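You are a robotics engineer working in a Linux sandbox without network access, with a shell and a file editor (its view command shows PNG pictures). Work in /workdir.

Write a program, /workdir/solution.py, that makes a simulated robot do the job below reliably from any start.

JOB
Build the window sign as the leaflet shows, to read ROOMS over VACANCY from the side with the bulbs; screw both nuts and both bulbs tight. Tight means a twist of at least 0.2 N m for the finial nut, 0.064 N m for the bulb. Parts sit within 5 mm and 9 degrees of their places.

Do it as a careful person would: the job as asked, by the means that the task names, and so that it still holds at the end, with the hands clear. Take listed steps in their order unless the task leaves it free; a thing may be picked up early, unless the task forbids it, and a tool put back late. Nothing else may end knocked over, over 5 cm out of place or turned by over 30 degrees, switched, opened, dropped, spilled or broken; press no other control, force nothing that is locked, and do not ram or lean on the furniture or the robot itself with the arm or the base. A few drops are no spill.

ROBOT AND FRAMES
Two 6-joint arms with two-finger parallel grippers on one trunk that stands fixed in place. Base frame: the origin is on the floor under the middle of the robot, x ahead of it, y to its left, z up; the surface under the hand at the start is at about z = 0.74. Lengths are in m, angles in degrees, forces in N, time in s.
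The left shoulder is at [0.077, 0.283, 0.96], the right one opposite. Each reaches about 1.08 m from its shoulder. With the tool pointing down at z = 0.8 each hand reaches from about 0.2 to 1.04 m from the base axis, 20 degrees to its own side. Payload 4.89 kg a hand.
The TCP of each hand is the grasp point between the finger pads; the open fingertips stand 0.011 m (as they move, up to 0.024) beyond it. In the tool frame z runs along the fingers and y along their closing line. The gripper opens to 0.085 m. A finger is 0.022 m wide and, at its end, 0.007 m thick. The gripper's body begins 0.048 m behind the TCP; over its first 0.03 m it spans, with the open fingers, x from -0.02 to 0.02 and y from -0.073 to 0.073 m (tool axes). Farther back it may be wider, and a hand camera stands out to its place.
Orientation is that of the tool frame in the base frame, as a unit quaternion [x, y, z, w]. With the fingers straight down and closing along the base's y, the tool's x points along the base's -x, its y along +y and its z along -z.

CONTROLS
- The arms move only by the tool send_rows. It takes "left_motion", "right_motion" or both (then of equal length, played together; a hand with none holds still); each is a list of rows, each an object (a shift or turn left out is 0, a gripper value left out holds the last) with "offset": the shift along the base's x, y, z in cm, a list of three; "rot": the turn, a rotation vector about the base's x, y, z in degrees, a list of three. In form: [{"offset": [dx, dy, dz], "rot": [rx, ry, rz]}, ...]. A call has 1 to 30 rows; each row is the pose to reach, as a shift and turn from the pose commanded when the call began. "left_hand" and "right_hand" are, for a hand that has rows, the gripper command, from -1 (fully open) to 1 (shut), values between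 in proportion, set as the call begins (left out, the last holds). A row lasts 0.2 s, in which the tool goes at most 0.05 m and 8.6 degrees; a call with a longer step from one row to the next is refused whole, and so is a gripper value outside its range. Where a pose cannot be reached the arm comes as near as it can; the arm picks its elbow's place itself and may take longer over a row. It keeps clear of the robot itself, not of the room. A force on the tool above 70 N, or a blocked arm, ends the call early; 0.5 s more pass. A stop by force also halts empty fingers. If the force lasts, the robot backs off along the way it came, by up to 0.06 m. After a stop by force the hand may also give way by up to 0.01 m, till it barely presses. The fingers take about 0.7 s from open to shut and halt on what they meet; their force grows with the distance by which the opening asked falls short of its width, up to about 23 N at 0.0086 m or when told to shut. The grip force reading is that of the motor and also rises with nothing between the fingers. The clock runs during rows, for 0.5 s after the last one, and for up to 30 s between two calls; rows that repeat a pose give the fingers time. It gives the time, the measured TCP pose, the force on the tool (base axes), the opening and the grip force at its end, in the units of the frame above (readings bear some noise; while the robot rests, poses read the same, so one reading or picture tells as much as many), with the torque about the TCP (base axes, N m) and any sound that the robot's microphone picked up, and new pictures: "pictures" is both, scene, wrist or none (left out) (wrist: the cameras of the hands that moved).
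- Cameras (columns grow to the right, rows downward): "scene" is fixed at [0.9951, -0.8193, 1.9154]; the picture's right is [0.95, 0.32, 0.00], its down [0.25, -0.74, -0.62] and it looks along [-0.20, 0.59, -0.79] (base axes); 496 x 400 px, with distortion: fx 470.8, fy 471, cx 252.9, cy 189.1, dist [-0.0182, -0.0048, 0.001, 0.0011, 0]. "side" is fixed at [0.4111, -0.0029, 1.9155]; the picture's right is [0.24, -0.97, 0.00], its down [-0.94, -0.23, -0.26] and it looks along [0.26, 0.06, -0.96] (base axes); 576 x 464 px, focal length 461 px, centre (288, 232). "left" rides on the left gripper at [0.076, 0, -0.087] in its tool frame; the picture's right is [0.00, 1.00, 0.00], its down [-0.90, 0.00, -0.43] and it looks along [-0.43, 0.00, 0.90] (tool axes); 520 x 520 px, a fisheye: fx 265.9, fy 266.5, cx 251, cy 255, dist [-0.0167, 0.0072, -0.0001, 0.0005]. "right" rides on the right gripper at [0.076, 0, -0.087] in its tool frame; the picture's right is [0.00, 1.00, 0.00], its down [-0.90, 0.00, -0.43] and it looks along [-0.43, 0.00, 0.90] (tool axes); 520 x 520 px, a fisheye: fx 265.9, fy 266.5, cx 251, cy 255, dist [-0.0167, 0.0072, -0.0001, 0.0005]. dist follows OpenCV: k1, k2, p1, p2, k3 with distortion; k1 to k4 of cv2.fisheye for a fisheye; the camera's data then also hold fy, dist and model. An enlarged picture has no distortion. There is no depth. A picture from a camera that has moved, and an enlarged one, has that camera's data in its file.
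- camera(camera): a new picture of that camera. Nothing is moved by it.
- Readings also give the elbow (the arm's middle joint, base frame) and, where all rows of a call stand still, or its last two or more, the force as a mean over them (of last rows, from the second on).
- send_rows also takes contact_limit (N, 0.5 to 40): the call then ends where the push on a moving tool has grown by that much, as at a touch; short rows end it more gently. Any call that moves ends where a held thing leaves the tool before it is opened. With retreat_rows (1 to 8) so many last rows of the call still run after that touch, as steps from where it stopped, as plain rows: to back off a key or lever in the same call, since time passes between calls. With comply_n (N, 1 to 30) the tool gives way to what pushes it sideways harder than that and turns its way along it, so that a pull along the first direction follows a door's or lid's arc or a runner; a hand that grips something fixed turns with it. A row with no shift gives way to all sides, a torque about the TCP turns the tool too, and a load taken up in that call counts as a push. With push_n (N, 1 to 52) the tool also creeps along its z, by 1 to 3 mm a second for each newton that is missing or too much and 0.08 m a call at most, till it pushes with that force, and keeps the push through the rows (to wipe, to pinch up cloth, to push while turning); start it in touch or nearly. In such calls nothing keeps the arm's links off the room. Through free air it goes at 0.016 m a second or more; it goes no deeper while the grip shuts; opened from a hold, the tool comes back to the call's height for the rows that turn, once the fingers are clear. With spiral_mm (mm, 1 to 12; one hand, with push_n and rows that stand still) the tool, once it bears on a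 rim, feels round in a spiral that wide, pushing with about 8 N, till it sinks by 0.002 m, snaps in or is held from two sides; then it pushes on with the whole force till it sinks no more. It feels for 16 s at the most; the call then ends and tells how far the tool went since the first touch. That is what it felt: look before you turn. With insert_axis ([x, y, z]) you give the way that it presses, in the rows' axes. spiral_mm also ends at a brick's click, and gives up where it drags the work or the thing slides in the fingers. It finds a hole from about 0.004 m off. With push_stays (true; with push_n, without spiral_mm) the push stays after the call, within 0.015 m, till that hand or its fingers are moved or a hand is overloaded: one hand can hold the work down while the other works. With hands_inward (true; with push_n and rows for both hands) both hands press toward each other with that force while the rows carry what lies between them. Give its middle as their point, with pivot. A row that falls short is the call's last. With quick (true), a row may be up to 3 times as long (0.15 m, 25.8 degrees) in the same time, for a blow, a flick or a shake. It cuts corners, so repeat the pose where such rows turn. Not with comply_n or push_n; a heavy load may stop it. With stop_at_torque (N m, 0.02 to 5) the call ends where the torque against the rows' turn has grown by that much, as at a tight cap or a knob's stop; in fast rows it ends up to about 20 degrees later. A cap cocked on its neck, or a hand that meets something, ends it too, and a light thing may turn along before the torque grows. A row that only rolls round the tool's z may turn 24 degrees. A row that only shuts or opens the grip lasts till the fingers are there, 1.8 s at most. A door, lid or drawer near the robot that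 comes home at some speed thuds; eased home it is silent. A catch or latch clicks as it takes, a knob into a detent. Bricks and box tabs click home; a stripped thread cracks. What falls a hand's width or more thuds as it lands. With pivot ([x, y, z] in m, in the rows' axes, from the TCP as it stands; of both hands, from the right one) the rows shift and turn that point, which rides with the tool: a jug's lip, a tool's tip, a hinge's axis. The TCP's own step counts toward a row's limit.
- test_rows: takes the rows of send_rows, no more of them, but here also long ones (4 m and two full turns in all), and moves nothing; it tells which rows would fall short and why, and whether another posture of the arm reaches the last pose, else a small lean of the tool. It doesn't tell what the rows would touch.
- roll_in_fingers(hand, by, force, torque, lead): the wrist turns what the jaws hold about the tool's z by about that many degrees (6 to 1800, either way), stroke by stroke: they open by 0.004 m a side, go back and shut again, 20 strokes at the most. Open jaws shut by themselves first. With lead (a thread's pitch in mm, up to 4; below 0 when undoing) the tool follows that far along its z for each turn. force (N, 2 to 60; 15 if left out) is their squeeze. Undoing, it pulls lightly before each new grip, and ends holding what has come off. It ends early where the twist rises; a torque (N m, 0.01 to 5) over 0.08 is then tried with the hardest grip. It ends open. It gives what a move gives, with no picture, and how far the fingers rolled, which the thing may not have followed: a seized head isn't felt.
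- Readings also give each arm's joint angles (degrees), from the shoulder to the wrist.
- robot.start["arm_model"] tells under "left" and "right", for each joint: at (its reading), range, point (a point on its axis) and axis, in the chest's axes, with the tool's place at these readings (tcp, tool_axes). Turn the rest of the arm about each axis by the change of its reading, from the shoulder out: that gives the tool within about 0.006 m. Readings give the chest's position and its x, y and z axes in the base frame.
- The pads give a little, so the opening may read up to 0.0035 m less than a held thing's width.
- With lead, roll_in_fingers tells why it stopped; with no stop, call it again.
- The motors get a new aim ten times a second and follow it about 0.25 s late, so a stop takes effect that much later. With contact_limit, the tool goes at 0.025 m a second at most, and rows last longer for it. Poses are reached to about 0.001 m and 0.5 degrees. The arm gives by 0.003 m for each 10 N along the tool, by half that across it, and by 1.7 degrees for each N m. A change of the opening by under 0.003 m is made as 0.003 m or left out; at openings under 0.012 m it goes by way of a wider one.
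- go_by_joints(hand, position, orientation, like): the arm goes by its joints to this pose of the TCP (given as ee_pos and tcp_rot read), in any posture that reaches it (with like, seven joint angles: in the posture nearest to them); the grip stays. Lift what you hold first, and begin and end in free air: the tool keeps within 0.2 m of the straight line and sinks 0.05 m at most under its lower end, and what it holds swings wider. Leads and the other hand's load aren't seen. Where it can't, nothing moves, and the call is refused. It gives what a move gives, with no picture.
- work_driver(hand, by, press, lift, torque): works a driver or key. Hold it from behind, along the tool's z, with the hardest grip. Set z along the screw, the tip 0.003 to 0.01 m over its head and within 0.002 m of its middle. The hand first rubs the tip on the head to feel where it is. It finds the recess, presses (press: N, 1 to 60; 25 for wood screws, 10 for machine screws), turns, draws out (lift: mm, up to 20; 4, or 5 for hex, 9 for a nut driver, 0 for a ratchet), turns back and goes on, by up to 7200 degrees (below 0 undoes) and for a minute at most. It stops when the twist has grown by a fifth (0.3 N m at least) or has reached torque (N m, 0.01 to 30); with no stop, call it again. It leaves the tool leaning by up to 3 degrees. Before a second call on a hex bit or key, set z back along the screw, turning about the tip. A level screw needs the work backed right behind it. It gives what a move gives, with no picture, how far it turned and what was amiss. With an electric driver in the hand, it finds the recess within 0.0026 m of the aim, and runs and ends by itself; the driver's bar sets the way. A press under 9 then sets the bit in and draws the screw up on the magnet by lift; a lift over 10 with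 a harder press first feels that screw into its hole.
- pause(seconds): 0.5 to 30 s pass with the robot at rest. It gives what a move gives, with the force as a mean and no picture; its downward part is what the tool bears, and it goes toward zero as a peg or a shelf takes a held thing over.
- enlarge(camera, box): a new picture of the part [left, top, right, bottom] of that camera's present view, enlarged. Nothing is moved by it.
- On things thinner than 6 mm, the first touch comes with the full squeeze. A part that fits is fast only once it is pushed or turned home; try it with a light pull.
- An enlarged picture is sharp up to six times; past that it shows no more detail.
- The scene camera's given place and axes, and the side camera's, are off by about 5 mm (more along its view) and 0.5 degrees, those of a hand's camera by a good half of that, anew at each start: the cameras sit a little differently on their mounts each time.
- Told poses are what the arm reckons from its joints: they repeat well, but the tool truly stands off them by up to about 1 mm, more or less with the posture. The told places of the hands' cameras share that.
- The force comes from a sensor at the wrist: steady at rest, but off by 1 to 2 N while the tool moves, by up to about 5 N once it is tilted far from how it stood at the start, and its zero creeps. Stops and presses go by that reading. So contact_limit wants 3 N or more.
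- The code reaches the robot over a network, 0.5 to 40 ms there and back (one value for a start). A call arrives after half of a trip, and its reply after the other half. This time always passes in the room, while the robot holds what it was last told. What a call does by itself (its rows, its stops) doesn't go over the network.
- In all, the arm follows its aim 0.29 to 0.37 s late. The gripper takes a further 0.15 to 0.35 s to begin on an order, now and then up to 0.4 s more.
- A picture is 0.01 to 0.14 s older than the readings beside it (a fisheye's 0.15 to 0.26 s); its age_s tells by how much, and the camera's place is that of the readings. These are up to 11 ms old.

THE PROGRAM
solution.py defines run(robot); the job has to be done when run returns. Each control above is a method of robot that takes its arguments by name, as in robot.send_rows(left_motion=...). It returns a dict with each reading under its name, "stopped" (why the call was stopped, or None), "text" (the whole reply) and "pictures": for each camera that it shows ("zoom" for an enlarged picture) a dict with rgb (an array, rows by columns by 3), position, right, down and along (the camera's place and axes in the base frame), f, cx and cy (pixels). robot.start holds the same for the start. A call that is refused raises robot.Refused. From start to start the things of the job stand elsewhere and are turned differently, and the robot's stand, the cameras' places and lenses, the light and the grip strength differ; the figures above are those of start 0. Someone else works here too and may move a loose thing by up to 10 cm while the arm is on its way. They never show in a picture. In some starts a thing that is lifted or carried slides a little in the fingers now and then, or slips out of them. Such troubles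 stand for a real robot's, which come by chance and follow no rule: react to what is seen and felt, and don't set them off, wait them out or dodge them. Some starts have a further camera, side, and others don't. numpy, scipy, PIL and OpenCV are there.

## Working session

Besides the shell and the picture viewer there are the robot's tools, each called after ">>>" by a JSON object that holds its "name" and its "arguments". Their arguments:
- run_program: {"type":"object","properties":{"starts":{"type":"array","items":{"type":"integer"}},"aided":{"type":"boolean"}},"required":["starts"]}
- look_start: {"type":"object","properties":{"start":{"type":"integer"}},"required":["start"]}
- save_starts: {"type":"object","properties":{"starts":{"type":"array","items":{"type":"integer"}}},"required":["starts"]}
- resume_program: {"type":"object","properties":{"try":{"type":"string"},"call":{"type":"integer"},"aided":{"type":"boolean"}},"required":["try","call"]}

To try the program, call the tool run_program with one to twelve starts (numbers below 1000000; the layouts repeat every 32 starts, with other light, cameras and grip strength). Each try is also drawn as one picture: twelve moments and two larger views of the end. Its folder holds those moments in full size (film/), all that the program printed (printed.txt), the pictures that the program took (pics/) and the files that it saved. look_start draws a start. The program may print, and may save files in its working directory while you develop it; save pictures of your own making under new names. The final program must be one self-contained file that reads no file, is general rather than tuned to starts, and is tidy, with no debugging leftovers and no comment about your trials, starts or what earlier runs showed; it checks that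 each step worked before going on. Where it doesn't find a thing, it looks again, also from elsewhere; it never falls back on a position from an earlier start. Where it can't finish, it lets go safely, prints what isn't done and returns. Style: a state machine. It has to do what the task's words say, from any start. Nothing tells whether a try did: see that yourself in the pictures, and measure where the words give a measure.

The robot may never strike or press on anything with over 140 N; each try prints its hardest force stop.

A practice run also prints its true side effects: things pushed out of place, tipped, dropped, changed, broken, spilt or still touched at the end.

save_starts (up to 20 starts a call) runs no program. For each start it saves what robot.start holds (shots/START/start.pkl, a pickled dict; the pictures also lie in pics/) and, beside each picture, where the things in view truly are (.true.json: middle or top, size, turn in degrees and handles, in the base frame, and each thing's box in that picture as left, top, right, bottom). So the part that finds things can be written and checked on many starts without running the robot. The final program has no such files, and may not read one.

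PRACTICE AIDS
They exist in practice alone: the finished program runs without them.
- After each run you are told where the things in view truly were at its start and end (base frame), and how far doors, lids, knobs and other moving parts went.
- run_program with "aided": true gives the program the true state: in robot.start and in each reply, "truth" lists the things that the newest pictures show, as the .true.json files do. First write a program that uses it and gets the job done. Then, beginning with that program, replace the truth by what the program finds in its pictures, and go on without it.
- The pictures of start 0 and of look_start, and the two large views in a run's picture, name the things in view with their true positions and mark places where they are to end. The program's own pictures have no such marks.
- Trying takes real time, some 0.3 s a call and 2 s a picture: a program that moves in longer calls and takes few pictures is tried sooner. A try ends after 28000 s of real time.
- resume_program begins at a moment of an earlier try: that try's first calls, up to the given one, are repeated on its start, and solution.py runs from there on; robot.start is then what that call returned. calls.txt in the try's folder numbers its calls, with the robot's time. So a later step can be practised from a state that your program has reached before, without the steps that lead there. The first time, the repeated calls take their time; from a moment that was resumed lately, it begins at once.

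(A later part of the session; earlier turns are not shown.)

```bash
cd /workdir && cat src/g_plan.py
```

```text
# ---------------------------------------------------------------- ways to hold things

ROUND = ('bulb', 'nut', 'pillar')
FLAT, LONG = ('tile', 'board'), ('rail', 'board')
FINGER_ROOM, HAND_ROOM = 14.0, 4.0
HOVER, STAND_OFF = 45.0, 120.0

# Where the pads may close on each kind: a point, the closing line, the width there and a cost.
PINCHES = {'tile': [((0, 0, 44), Y, 13.0, 0), ((0, 0, 34), X, 40.0, 30), ((0, 0, 20), Y, 13.0, 40),
                    ((0, 0, 50), X, 40.0, 50), ((0, 0, 14), X, 40.0, 50),
                    ((-12, 0, 32), Z, 64.0, 72), ((0, 0, 32), Z, 64.0, 60), ((12, 0, 32), Z, 64.0, 72)],
           'bulb': [((0, 0, 30), Y, 25.0, 0), ((0, 0, 6), Y, 11.6, 80)],
           'pillar': [((0, 0, 44), Y, 20.9, 0), ((0, 0, 33), Z, 66.0, 80)],
           'nut': [((0, 0, 7), Y, 26.9, 0)],
           'rail': [((x, 0, 10), line, width, abs(x) + cost) for x in (-50, 0, 50)
                    for line, width, cost in ((Y, 32.0, 0), (Z, 20.0, 40))],
           'board': [((0, 0, 54), Y, 8.0, 0), ((-48, 0, 36.5), Z, 73.0, 60), ((48, 0, 36.5), Z, 73.0, 60),
                     ((0, 0, 38), Z, 76.0, 70)],
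           'foot': [((0, POST_Y, 35), Y, 23.8, 0)]}

# How far beyond such a point the fingertips may go, with a cost; and a pad in square millimetres, from its tip.
DEPTHS = {8: 0, 4: 1, 2: 4, 0: 10, -4: 20}
PAD = grid(np.arange(-10.5, 11), [0], np.arange(-29.5, 0))

Grip = collections.namedtuple('Grip', 'tool width cost')
Move = collections.namedtuple('Move', 'cost arm start grip goal')


def open_hand(width):
    return hand_solids(round(min(width + FINGER_ROOM, OPEN)))


def apart(hand, shape):
    return min(hand.distance(shape.hull).min(), shape.solids.distance(hand.corners).min())


@functools.cache
def grips(kind):
    """The tool poses, in the thing's frame, at which the hand fits round it and the pads bear on enough of it."""
    shape, found = SHAPES[kind], []
    for point, line, width, cost in PINCHES[kind]:
        sides = (line,) if kind in ROUND else (line, -line)
        for closing, lean, beyond in itertools.product(sides, range(0, 360, 15), DEPTHS):
            along = turn(lean * closing) @ (-Y if line is Z else -Z)
            tool = frame(point + (beyond - tip_reach(width)) * along, np.c_[np.cross(closing, along), closing, along])
            hand = open_hand(width).moved(tool)
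            flank, least_area = (width / 2 - 0.7, 45) if kind in ROUND else (0, 70)
            area = np.sum(shape.solids.distance(carry(tool, PAD + (0, flank, tip_reach(width)))) < 0)
            if area > least_area and apart(hand, shape) > 1.5:
                found.append(Grip(tool, width, cost + DEPTHS[beyond]))
    return found


def twins(kind, pose):
    """The poses in which a thing is no different from this one."""
    shape, poses = SHAPES[kind], [pose]
    if kind in ROUND:
        poses = [spun(pose, shape, (heading(pose[2]) + spin) * Z) for spin in range(0, 360, 15)]
    if kind in ('pillar', 'rail'):
        poses += [spun(one, shape, 180 * (X if kind == 'pillar' else Z)) for one in poses]
    return np.array(poses)


class Holds:
    """What it costs an arm to have each of some grips on a thing at a pose, and to rise from there."""

    def __init__(self, arm, kind, pose, options, space, rise=HOVER):
        self.arm, self.options, self.space, self.rise, self.known = arm, options, space, rise, {}
        self.poses = twins(kind, pose)
        self.tools = self.poses[None] @ np.array([grip.tool for grip in options])[:, None]
        x_up, y_up, z_up, height = np.moveaxis(self.tools[..., 2, :], -1, 0)
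        widths = np.array([[grip.width] for grip in options])
        tips = height + tip_reach(widths) * z_up - 11 * np.abs(x_up) - (widths / 2 + 7) * np.abs(y_up)
        lean = np.degrees(np.arccos(np.clip(-z_up, -1, 1)))
        self.bounds = 0.3 * lean + 0.004 * lean ** 2 + 60 * np.abs(y_up) + 12 * np.maximum(-x_up, 0)
        self.bounds[(lean > 63) | (tips < TABLE + 1.4) | (np.abs(y_up) > 0.72)] = np.inf

    def strain(self, tool, width):
        """The added cost of a tool pose that is near the end of the arm's reach or near other things."""
        postures = [self.arm.solve(shifted(tool, rise * Z)) for rise in (0, self.rise)]
        if None in postures:
            return np.inf
        room = self.space.room(self.arm, tool, open_hand(width), TABLE - 15)
        if room < HAND_ROOM or carry(tool, open_hand(width).corners[16:])[:, 2].min() < TABLE + 3:
            return np.inf
        bend, roll = min(posture[0] for posture in postures), abs(postures[0][1])
        return 3 * max(14 - room, 0) + max(30 - bend, 0) + 0.02 * roll + max(roll - 150, 0)

    def best(self, index):
        """The least cost of a grip, and the twin of the pose for which it has that cost."""
        if index not in self.known:
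            best = (np.inf, None)
            for twin in np.argsort(self.bounds[index]):
                if self.bounds[index, twin] >= best[0]:
                    break
                cost = self.bounds[index, twin] + self.strain(self.tools[index, twin], self.options[index].width)
                best = min(best, (cost, self.poses[twin]), key=lambda option: option[0])
            self.known[index] = best
        return self.known[index]


def cheapest(moves):
    return min((move for move in moves if move), key=lambda move: move.cost, default=None)


def best_move(start, goal):
    """The cheapest way for one arm to take a thing from one set of holds to another, or None."""
    extra = np.array([grip.cost for grip in start.options])
    bounds, best = start.bounds.min(1) + goal.bounds.min(1) + extra, None
    for index in np.argsort(bounds):
        if bounds[index] >= (best.cost if best else np.inf):
            break
        if start.best(index)[0] < np.inf and goal.best(index)[0] < np.inf:
            (taking, taken), (leaving, left) = start.best(index), goal.best(index)
            best = cheapest([best, Move(taking + leaving + extra[index], start.arm, taken, start.options[index], left)])
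    return best


def exchange(giver, grip, kind, space):
    """A pose in the air at which the other hand can take a part by a more upright grip, with that grip; or None."""
    def overturn(grip):
        return angle(grip.tool[:3, 2], -Z)

    held = open_hand(grip.width).moved(grip.tool)
    for other in sorted(grips(kind), key=lambda other: overturn(other) + other.cost):
        one, two = grip.tool[:3, 2], other.tool[:3, 2]
        hand = open_hand(other.width).moved(other.tool)
        if (overturn(other) > overturn(grip) - 40 or not 60 < angle(one, two) < 110
                or min(hand.distance(held.corners).min(), held.distance(hand.corners).min()) < 5):
            continue
        down, across = unit(one + two), giver.side * unit(two - one)
        for yaw, x in itertools.product((0, 25, -25), (620, 540, 700)):
            rotation = turn(yaw * Z) @ np.array([np.cross(down, across), across, -down])
            pose = frame((x, 0, TABLE + 290) - rotation @ SHAPES[kind].middle, rotation)
            if all(space.room(arm, pose @ each.tool @ frame(-back * Z), open_hand(each.width), space.floor) > 10
                   for arm, each in ((giver, grip), (giver.other, other)) for back in (0, STAND_OFF)):
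                return pose, other
    return None


def free_poses(rest, kind, space, table, near):
    """Poses of a thing that rests so on clear parts of the table, the clearest and nearest first."""
    shape, (low, high) = SHAPES[kind], table
    spots = grid(np.arange(low[0] + 100, 860, 15), np.arange(-480, 481, 15), [TABLE + 8])
    merit = np.minimum(space.solids.distance(spots), 90) - 0.04 * length(spots - near) - 0.03 * np.abs(spots[:, 1])
    for _ in range(8):
        spot = spots[merit.argmax()]
        merit[length(spots - spot) < 70] = -np.inf
        for yaw in yaw_steps(shape, rest, 1e-3 + length(carry(rest, shape.hull)[:, :2]).max() * np.pi / 5.9):
            pose = frame(spot * (1, 1, 0), turn(yaw * Z)) @ rest
            hull = carry(pose, shape.hull)[:, :2]
            if (hull > low + 35).all() and (hull < high).all() and space.gap(shape.solids, pose) > 20:
                yield pose


def turning_room(arm, point, width, space):
    """The widest range of yaws, highest first, through which the upright hand can turn with its TCP at a point."""
    runs = [[]]
    for yaw in range(360, -360, -10):
        tool = frame(point, tool_rotation(yaw))
        posture = arm.solve(shifted(tool, HOVER * Z))
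        free = posture and abs(posture[1]) < 160 and space.room(arm, tool, open_hand(width)) > 3
        if not free or len(runs[-1]) == 15:
            runs.append([])
        if free:
            runs[-1].append(yaw)
    return max(runs, key=len)
```

```bash
cd /workdir && sed -n 1,480p src/h_job.py
```

```text
# ---------------------------------------------------------------- the job

WORD, SPARE_LETTER = 'VACANCY', 'O'
STOCK = {'foot': 1, 'leaflet': 1, 'board': 1, 'stand': 1, 'rail': 1, 'rack': 2, 'holder': 1,
         'tile': 8, 'pillar': 2, 'nut': 2, 'bulb': 2}
NEEDED = {'foot': 1, 'leaflet': 1, 'board': 1, 'rail': 1, 'tile': 7, 'pillar': 2, 'nut': 2, 'bulb': 2}
RAIL_BOTTOM = FOOT_TOP + PILLAR_HEIGHT

# Above its final place: where a part first meets its seat, and where it comes to rest before any screwing.
ENTRY = {'bulb': 13.0, 'tile': 9.3, 'pillar': 98.0, 'rail': 32.0, 'nut': 12.0, 'board': 9.0}
LOOSE = {'bulb': 8.0, 'nut': 7.3}

# For screwing: the pitch, the most and the least torque to ask (N m), the fingertips' height and the part's width.
Thread = collections.namedtuple('Thread', 'pitch torques tips width')
THREADS = {'bulb': Thread(2.5, (0.13, 0.1), 24.0, 25.0), 'nut': Thread(1.25, (0.32, 0.23), 3.0, 26.9)}

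# Patches of one arm's half of the table and the directions from which they are surveyed.
SURVEY = [((640, 480), (-0.4, 0)), ((900, 480), (-0.5, 0)), ((900, 150), (-0.5, 0)), ((640, 150), (-0.3, 0)),
          ((610, 150), (0.3, 0.3)), ((900, 150), (0, 0.3)), ((900, 480), (0, -0.3)), ((610, 480), (0.3, -0.3))]

MOST_STATES, MOST_SETBACKS, MOST_SURVEYS = 600, 25, 4

# Sideways offsets of the attempts at a seat, along the pads and across them.
ATTEMPTS = [(0, 0), (0, 0), (2, 0), (-2, 0), (0, 2), (0, -2)]


class GiveUp(Exception):
    """The job cannot be finished."""


# A step fails by a setback, or by a reckoning that is left with nothing to work on.
TROUBLES = (Setback, ValueError, LookupError)


class Seat:
    """A place on the foot for a part; the foot's x is the reader's right and its -y the side with the bulbs."""

    def __init__(self, kind, at, letter=None):
        self.kind, self.pose, self.letter = kind, frame(at), letter
        self.part, self.done, self.play = None, False, 3.0 if kind in THREADS else 4.5

    def __str__(self):
        side = ('left ', '', 'right ')[int(np.sign(self.pose[0, 3])) + 1]
        return f'tile {self.letter}' if self.letter else side + self.kind


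def leaflet_steps():
    """The seats, step by step in the order of the leaflet."""
    ends = (-END, END)
    return [[Seat('bulb', (x, SOCKET_Y, FOOT_TOP + 1)) for x in ends],
            [Seat('tile', (POCKET_PITCH * (k - 3), POST_Y, FOOT_TOP), letter) for k, letter in enumerate(WORD)],
            [Seat('pillar', (x, POST_Y, FOOT_TOP)) for x in ends],
            [Seat('rail', (0, POST_Y, RAIL_BOTTOM))],
            [Seat('nut', (x, POST_Y, RAIL_BOTTOM + RAIL_HEIGHT)) for x in ends],
            [Seat('board', (0, POST_Y, RAIL_BOTTOM + RAIL_HEIGHT - ENTRY['board']))]]


class Bench:
    """The two arms and what is known of the things before them."""

    def __init__(self, robot):
        readings = dict(robot.start)
        self.arms = [Arm(robot, name, readings) for name in ('left', 'right')]
        self.arms[0].other, self.arms[1].other = self.arms[::-1]
        self.arm, self.things, self.table = self.arms[0], [], None

    def all(self, kind):
        return [thing for thing in self.things if thing.kind == kind]

    @property
    def foot(self):
        return self.all('foot')[0]

    def missing(self, kind):
        """How many things of the kind are not accounted for."""
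        return STOCK[kind] - len(self.all(kind))

    def short(self):
        """The kinds of which the job needs more than are accounted for."""
        return [kind for kind, count in NEEDED.items() if len(self.all(kind)) < count]

    def but(self, *left_out):
        """The things that stand or lie, apart from these."""
        left_out += tuple(arm.load for arm in self.arms)
        return [thing for thing in self.things if thing not in left_out]

    def cover(self, thing):
        """The solids that may hide a thing."""
        return solids_of(self.but(thing)).near(thing.middle, thing.shape.radius + 250)

    def space(self):
        """The free room; until the tall leaflet has been found, the hands keep high."""
        return Space(self.but(), ABOVE_LOOSE_THINGS if self.all('leaflet') else TABLE + 270)

    def shift_foot(self, pose):
        """Note a new pose of the foot, and move all that sits on it along."""
        change = pose @ inverse(self.foot.pose)
        for thing in self.things:
            if thing.kind == 'foot' or thing.seat:
                thing.pose = change @ thing.pose

    # Moving

    def go(self, arm, goal, **options):
        """Move straight; anything that stops the arm is a setback."""
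        stopped = arm.move(goal, **options)
        if stopped:
            raise Setback(stopped)

    def travel(self, arm, goal, width=None, within=5.0):
        """Go to the goal by a free way, with the fingers set to a width."""
        way = self.space().route(arm, goal)
        if way is None:
            raise Setback('there is no free way for the hand')
        stopped = arm.follow(way + [goal] * 2, width)
        if stopped or length(arm.pose[:3, 3] - goal[:3, 3]) > within:
            raise Setback(stopped or 'the hand fell short')

    def park(self, arm):
        if length(arm.aim[:3, 3] - arm.rest[:3, 3]) > 20:
            self.travel(arm, arm.rest)

    def use(self, arm):
        """Work with this arm; the other one goes out of the way unless it holds a thing."""
        self.arm = arm
        if not arm.other.load:
            self.park(arm.other)

    # Looking

    def look(self, arm, points, margin=6.0):
        """A picture from where the hand is; its load, and the other hand if that has one, hide part of the view."""
        view = arm.look(points, margin)
        if arm.load:
            view.hand = Solids.join([view.hand, arm.load.shape.solids.grown(1.5).moved(view.tool @ arm.grasp)])
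        if arm.other.load:
            view.hand = Solids.join([view.hand, hand_solids(round(arm.other.width)).grown(3).moved(arm.other.pose)])
        return view

    def watch(self, points, toward, distance, margin=6.0, arms=None):
        """A picture of the points from as near to a direction as an arm can come, or None."""
        points, space = np.reshape(points, (-1, 3)), self.space()
        options = [(cost + 10 * (arm is not self.arm) + 30 * bool(arm.load), arm, pose) for arm in arms or self.arms
                   for cost, pose in space.viewpoints(arm, points, toward, distance)]
        for _, arm, pose in sorted(options, key=lambda option: option[0]):
            if space.route(arm, pose) is not None:
                self.use(arm)
                self.travel(arm, pose, within=np.inf)
                return self.look(arm, points, margin)
        return None

    def views(self, points, towards, distance, margin=6.0, arms=None):
        views = [self.watch(points, toward, distance, margin, arms) for toward in towards]
        return [view for view in views if view]

    def survey(self, turned):
        """Pictures of the whole table, from directions that are turned by so much from the usual ones."""
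        return [view for arm in self.arms for (x, y), toward in SURVEY for view in self.views(
            (x, y * arm.side, TABLE), [turn(turned * Z) @ np.r_[toward, 1] * (1, arm.side, 1)], 450, 225, [arm])]

    def calibrate(self, arm, views):
        """Find the camera's place on the hand from pictures of the foot with the wrist turned all round, if it can."""
        end = max(carry(self.foot.pose, [(-END, 0, 50), (END, 0, 50)]), key=lambda point: point[1] * arm.side)
        views, space = [view for view in views if view.lens is arm.lens], self.space()
        self.use(arm)
        for yaw in (0, 85, -85, 170):
            poses = (arm.watching(end, distance, yaw * arm.side, slant)
                     for slant in (22, 8, -8, -22) for distance in (320, 400))
            pose = next((pose for pose in poses if space.room(arm, pose, arm.body, space.floor) > 20
                         and space.route(arm, pose) is not None), None)
            if pose is not None:
                self.travel(arm, pose)
                views.append(arm.look(end, 90))
        fits = [fit_mount(self.foot.pose @ frame(rot=turn(yaw * Z)), arm.lens, views) for yaw in (0, 180)]
        agreement, self.foot.pose, arm.lens.mount = max(fits, key=lambda option: option[0])
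        dbg('  fits', [one[0] for one in fits])
        dbg('  mount', arm.name, arm.lens.mount[:3, 3] - CAMERA[:3, 3], turn_of(arm.lens.mount @ inverse(CAMERA)), len(views), self.foot.pose[:3, 3], heading(self.foot.pose[:, 0]), match(self.foot.shape, self.foot.pose, views))
        return agreement > 0.55

    def restock(self, views, low, high, kinds=STOCK):
        """Look between two corners for whatever is not accounted for: as it is laid out, then as it may have fallen."""
        for kind in filter(self.missing, kinds):
            corners, least = (low, high), {'foot': 0.1, 'leaflet': 0.3}.get(kind, 0.5)
            if kind == 'stand' and self.all('board'):
                corners = self.all('board')[0].middle[:2] + np.array([[-25], [25]])
            self.things += find(kind, self.missing(kind), views, self.but(), LAID_OUT[kind], *corners, least)
        for kind in filter(self.missing, (kind for kind in kinds if kind in FALLEN)):
            for guess in find(kind, self.missing(kind) + 2, views, self.but(), FALLEN[kind], low, high, 0.25):
                if self.missing(kind):
                    self.things += self.scrutinise(guess)[0]

    def scrutinise(self, guess):
        """The part, as a list of one or none, that close pictures show near a guess, however it lies; with these."""
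        towards = [Z + 0.55 * turn(bearing * Z) @ X for bearing in (60, 300, 180)]
        views, middle = self.views(guess.hull, towards, 250 + guess.shape.radius, 60), guess.middle[:2]
        return find(guess.kind, 1, views, self.but(guess), FALLEN[guess.kind], middle - 45, middle + 45), views

    def review(self, centre, thorough=False):
        """Look over a neighbourhood and find again what is no longer where it was; gives the pictures."""
        centre = np.r_[centre[:2], TABLE + 20]
        views = self.views(centre, [(-0.2, 0, 1)], 430, 200)
        near = [thing for thing in self.but() if not thing.seat and thing.solids.distance(centre[None])[0] < 200]
        if not thorough and not any(is_gone(thing, views, self.cover(thing)) for thing in near):
            return views
        views += self.views(centre, [(-0.4, 0.5, 1), (-0.4, -0.5, 1), (0.45, 0, 1)], 430, 200)
        gone = [thing for thing in near if is_gone(thing, views, self.cover(thing))]
        dbg('  gone', [(thing.kind, thing.middle.round()) for thing in gone])
        low, high = np.maximum(centre[:2] - 300, self.table[0]), np.minimum(centre[:2] + 300, self.table[1])
        if self.foot in gone:
            known = [thing for thing in self.but(*gone) if not thing.seat]
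            middle = self.foot.middle[:2]
            for foot in find('foot', 1, views, known, LAID_OUT['foot'], middle - 130, middle + 130, 0.35):
                self.shift_foot(foot.pose)
        self.things = [thing for thing in self.things if thing not in gone or thing.kind in ('foot', 'leaflet')]
        self.restock(views, low, high)
        return views

    def vantage(self, arm, tool, base):
        """The nearest pose, turned like the tool, whose camera sees an end of the foot or rail; with that end."""
        space, skin = self.space(), base.shape.skin[base.shape.skin_normals[:, 2] > 0.9]
        ends = [carry(base.pose, skin[side * skin[:, 0] > 165] + Z) for side in (-1, 1)]
        cover, hand = self.cover(base), Solids(np.delete(arm.body.rows, len(hand_solids(0).rows) - 1, 0)).grown(4)
        span, best = np.arange(-200, 201, 40), (-np.inf, None, None)
        for shift in sorted(grid(span, span, (40, 80, 130, 180)), key=length):
            pose, merit = shifted(tool, shift), -length(shift) / 600
            camera = pose @ CAMERA
            if merit + 0.7 < best[0]:
                break
            for end in ends:
                seen = angle(end - camera[:3, 3], camera[:3, 2]) < 35
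                seen[seen] = ~Solids.join([cover, hand.moved(pose)]).hide(end[seen], camera[:3, 3])
                if merit + min(seen.mean(), 0.7) > best[0] and space.room(arm, pose, arm.body, space.floor - 15) > 15:
                    best = merit + min(seen.mean(), 0.7), pose, end
        if best[1] is None:
            raise Setback(f'the hand cannot look at the {base.kind}')
        return best[1:]

    def sight(self, base, views):
        """Fit the foot, or the rail on it, afresh to close pictures."""
        shape, others, give = base.shape, self.cover(base), (2, 2, 0.5, 0.02, 0.02, 0.3)
        pose, agreement = fit(shape, base.pose, views, others, give, (1.5, 1, 0.7, 0.5))
        if agreement < 0.8:
            guess = scan(shape, base.pose, views, others, level_shifts(6, 0.75), [0 * Z])
            other = fit(shape, guess, views, others, give, (1.5, 1, 0.7, 0.5))
            pose, agreement = other if other[1] > agreement + 0.08 else (pose, agreement)
        dbg('  sight', base.kind, carry(pose, shape.middle) - base.middle, turn_of(pose @ inverse(base.pose))[2], agreement)
        dbg_view('sight', views[-1], shape, pose, others)  # dev
        if agreement < 0.35:
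            raise Setback(f'the {base.kind} is not where it was')
        if base.kind == 'foot':
            self.shift_foot(pose)
        base.pose = pose

    def regard(self, arm, points=np.zeros((0, 3)), pivot=0.7):
        """A picture of the load and of the points, from which the load's place in the fingers is taken."""
        load, shape = arm.load, arm.load.shape
        if not arm.holds:
            raise Setback(f'the {load.kind} has left the fingers')
        view = arm.look(np.vstack([carry(arm.pose @ arm.grasp, shape.hull), points]))
        load.pose, axes = view.tool @ arm.grasp, view.tool[:3, :3]
        others, reaches = self.cover(load), (2.2, 1.5, 1, 0.7, 0.5)
        pose, agreement = fit(shape, load.pose, [view], others, (1, 0.7, 1, 0.3, pivot, 0.3), reaches, axes)
        first = agreement  # dev
        if agreement < min(0.8, arm.likeness - 0.08):
            span, turns = np.arange(-16, 16.1, 0.8), pivot * np.arange(-30, 31, 2.5)
            slid = scan(shape, load.pose, [view], others, grid(span, [0], span) @ axes.T, np.outer(turns, axes[:, 1]))
            other = fit(shape, slid, [view], others, (4, 0.7, 4, 0.5, 5 * pivot, 0.5), reaches[1:], axes)
            if other[1] > agreement + 0.08:
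                pose, agreement = other
        shift, tilt = carry(pose, shape.middle) - load.middle, turn_of(pose @ inverse(load.pose))
        dbg('  regard', shift @ axes, tilt @ axes, first, agreement, arm.width)
        dbg_view('regard', view, shape, pose, others)  # dev
        if length(shift) > 2.5 or length(tilt) > 1.5 or agreement < min(0.6, arm.likeness - 0.08):
            self.doubt(arm)
        if agreement < 0.25:
            raise Setback(f'the {load.kind} cannot be made out in the fingers')
        arm.grasp, load.pose = inverse(view.tool) @ pose, pose
        arm.likeness = agreement if pivot < 0.5 else arm.likeness
        view.hand = Solids.join([view.hand, shape.solids.grown(1.5).moved(pose)])
        return view

    @staticmethod
    def doubt(arm):
        """The hand's own camera sees a flat load edge-on, and cannot tell how far it has tilted."""
        arm.slid = arm.load.kind in FLAT and abs(arm.grasp[1, 1]) > 0.9

    def glance(self, arm):
        """Show a load that has slid to the other hand's camera, which takes its tilt from the side."""
        load, shape, space, yaw = arm.load, arm.load.shape, self.space(), yaw_and_lean(arm.aim)[0]
        poses = [frame((x, 70 * arm.side, TABLE + 280), turn((facing - yaw) * Z) @ arm.aim[:3, :3])
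                 for x in (650, 740, 560) for facing in ((0, 180) if abs(yaw) < 90 else (180, 0))]
        pose = next((pose for pose in poses if space.room(arm, pose, arm.body, space.floor) > 15), None)
        if pose is not None:
            self.travel(arm, pose, within=np.inf)
        self.regard(arm)
        view = self.watch(load.hull, 0.4 * Z - arm.side * Y, 280 + shape.radius, 30, [arm.other])
        self.use(arm)
        if view:
            span, others, axes = np.arange(-18, 18.1, 1.2), self.cover(load), arm.pose[:3, :3]
            guess = scan(shape, load.pose, [view], others, grid(span, [0], span) @ axes.T,
                         np.outer(np.arange(-30, 31, 1.5), axes[:, 1]))
            pose, agreement = fit(shape, guess, [view], others, (3, 1, 3, 0.1, 4, 0.1), (2, 1.2, 0.7, 0.5), axes)
            dbg('  glance', (carry(pose, shape.middle) - load.middle) @ axes, turn_of(pose @ inverse(load.pose)) @ axes, agreement, angle(view.eye - load.middle, -arm.side * Y), angle(pose[:3, 2], Z), tru(load))
            dbg_view('glance', view, shape, pose, others)  # dev
            if agreement > 0.55:
                sideways = (carry(pose, shape.middle) - load.middle) @ axes[:, 1] * axes[:, 1]
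                arm.grasp, arm.likeness = inverse(arm.pose) @ shifted(pose, -sideways), 0.0
        self.regard(arm, pivot=0.1)
        arm.slid = False


class Job(Bench):
    """The state machine: each state is a method that gives the next state, or None at the end."""

    def __init__(self, robot):
        super().__init__(robot)
        self.steps = leaflet_steps()
        self.part, self.seat, self.move, self.goal, self.sightings = None, None, None, None, []
        self.surveys, self.attempts, self.setbacks, self.calibrated = 0, 0, 0, False

    def run(self, state):
        """Go from state to state; whatever goes wrong in one leads to recover."""
        for _ in range(MOST_STATES):
            try:
                dbg_state(self, state)
                state = state()
            except TROUBLES as trouble:
                print(f'{state.__name__}: {trouble}')
                if not isinstance(trouble, Setback): dbg(traceback.format_exc())
                self.setbacks += 1
                state = self.recover
            if state is None:
                return
            if self.setbacks > MOST_SETBACKS:
                break
        raise GiveUp('too many attempts failed')

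    @property
    def seats(self):
        return [seat for step in self.steps for seat in step]

    def seat_pose(self, seat):
        """Where a part comes to rest in the seat, before any screwing."""
        if seat.kind == 'board':
            return self.all('rail')[0].pose @ frame((0, 0, RAIL_HEIGHT - ENTRY['board']))
        return shifted(self.foot.pose @ seat.pose, LOOSE.get(seat.kind, 0) * Z)

    def base(self, seat):
        """The thing that the seat is on."""
        return self.all('rail')[0] if seat.kind == 'board' else self.foot

    def station(self, seat, foot):
        """Where the TCP is while it screws the seat's part down."""
        thread = THREADS[seat.kind]
        return carry(foot, seat.pose[:3, 3] + (thread.tips + tip_reach(thread.width)) * Z)

    def open_seats(self, part):
        """The empty seats that take this part."""
        return [seat for seat in self.seats if seat.kind == part.kind and not seat.part and seat.letter == part.letter]

    # Planning

    def ways(self, kind, start, goals, things):
        """The cheapest move of a thing from a pose into one of the seats, with that seat."""
        space, options = Space(things), []
        for arm in self.arms:
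            taking = Holds(arm, kind, start, grips(kind), space)
            for seat in goals:
                leaving = Holds(arm, kind, self.seat_pose(seat), grips(kind), space, ENTRY[kind] + 30)
                options.append((best_move(taking, leaving), seat))
        return min((option for option in options if option[0]), key=lambda option: option[0].cost, default=(None, None))

    def way_aside(self, part, rests, seats=(), reserved=()):
        """A move of the part to a clear spot from which, if seats are given, it can go into one of them."""
        things, options = self.but(part), grips(part.kind)
        space, clear = Space(things), Space(things + list(reserved))
        taking = [Holds(arm, part.kind, part.pose, options, space) for arm in self.arms]
        seating = [Holds(arm, part.kind, self.seat_pose(seat), options, space, ENTRY[part.kind] + 30)
                   for arm in self.arms for seat in seats]
        for rest in rests:
            found = []
            for pose in free_poses(rest, part.kind, clear, self.table, part.middle):
                there = {arm: Holds(arm, part.kind, pose, options, space) for arm in self.arms}
                first = cheapest(best_move(holds, there[holds.arm]) for holds in taking)
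                second = first and cheapest(best_move(there[holds.arm], holds) for holds in seating)
                if second or first and not seats:
                    found.append(first._replace(cost=first.cost + (second.cost if second else 0)))
                if len(found) >= 8:
                    break
            if found:
                return cheapest(found)
        return None

    def way_across(self, part):
        """A way to pick up the part such that the other hand can take it over by a more upright grip."""
        space, options, moves = Space(self.but(part)), grips(part.kind), []
        for arm in self.arms:
            holds = Holds(arm, part.kind, part.pose, options, space)
            for index, grip in enumerate(options):
                cost, start = holds.best(index)
                moves.append(Move(cost + grip.cost, arm, start, grip, None))
        moves = sorted((move for move in moves if move.cost < np.inf), key=lambda move: move.cost)
        return next((move for move in moves[:40] if exchange(move.arm, move.grip, part.kind, Space([]))), None)

    def clear_away(self, bodies, keep=()):
        """Plan to take a loose part out of the room that these solids need; gives the next state or None."""
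        body = Solids.join(bodies)
        reserved = [Thing('pillar', frame((x, y, TABLE))) for x, y, z in body.corners if z < ABOVE_LOOSE_THINGS + 20]
        for part in self.movable(*keep):
            if body.distance(part.hull).min() < HAND_ROOM + 6:
                self.move = self.way_aside(part, rests_of(part.kind), reserved=reserved)
                if self.move:
                    self.part, self.seat, self.sightings = part, None, self.close_look(part)
                    return self.pick
        return None

    def movable(self, *kept):
        """The loose parts of the sign; a tile that stands in a rack is left alone."""
        parts = [thing for thing in self.but(*kept) if thing.kind in ENTRY]
        return [part for part in parts if not part.seat and not self.is_racked(part)]

    def is_racked(self, thing):
        racks = solids_of([thing for thing in self.things if thing.kind in HOLDERS])
        return thing.kind == 'tile' and abs(thing.pose[2, 2]) > 0.95 and racks.distance(thing.hull).min() < -4

    def letters_left(self, tile):
        """The letters that a tile can bear, given those that were read on the others."""
        others = [other for other in self.all('tile') if other is not tile]
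        letters = set(collections.Counter(WORD) - collections.Counter(other.letter for other in others))
        if not letters or not any(other.letter == SPARE_LETTER and self.is_racked(other) for other in others):
            letters.add(SPARE_LETTER)
        return letters | {tile.letter} - {None}

    def close_look(self, part, views=()):
        """Fit a loose part to a close picture and read it; gives all the pictures of it."""
        views, flat = list(views), part.kind in FLAT
        for side in (-1, 1) if flat else (0,):
            toward = Z + (0.8 * side * part.pose[:3, 1] * (1, 1, 0) if flat else (-0.35, 0.2, 0))
            views += self.views(part.hull, [toward], 230 + part.shape.radius)
            if not self.refit(part, views, 0.72):
                found, views = self.scrutinise(part)
                if not found:
                    self.things.remove(part)
                    raise Setback(f'the {part.kind} is not where it was')
                part.pose = found[0].pose
            if part.kind == 'tile':
                letter = read_tile(part, views, self.cover(part), self.letters_left(part), 0.35 - 0.08 * part.moves)
                part.letter = letter or part.letter
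                if letter:
                    break
            else:
                part.pose = right_way_round(part, views, self.cover(part))
                if part.kind == 'board' and read_board(part, views, self.cover(part)):
                    break
        return views

    def refit(self, part, views, least):
        """Fit a part to all its pictures, and then to the newest alone; tells whether so many of its edges match."""
        others = self.cover(part)
        guess = levelled(part, others)
        level = part.kind != 'bulb' and np.abs(guess[2, :3]).max() > 0.9995 or guess[2, 2] > 0.999
        pose, _ = fit(part.shape, guess, views, others, (9, 9, 0.5, 0.02, 0.02, 9) if level else (9, 9, 2, 3, 3, 9))
        pose, agreement = fit(part.shape, pose, views[-1:], others, (2, 2, 0.2, 0.02, 0.02, 1), (2, 1.2, 0.7, 0.5))
        dbg_view('refit', views[-1], part.shape, pose, others)  # dev
        dbg('  refit', part.kind, part.middle, carry(pose, part.shape.middle) - part.middle, turn_of(pose @ inverse(part.pose)), agreement, tru(Thing(part.kind, pose)))
        if agreement > least:
            part.pose = pose
        return agreement > least

    # States

    def take_stock(self):
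        """Survey the table until everything that is needed has been found."""
        if self.surveys == MOST_SURVEYS:
            raise GiveUp('not found: ' + ', '.join(self.short() or ['a tile']))
        views = self.survey(70 * self.surveys)
        self.surveys += 1
        if self.table is None:
            for arm in self.arms:
                arm.lens.learn_cast([view for view in views if view.lens is arm.lens])
```

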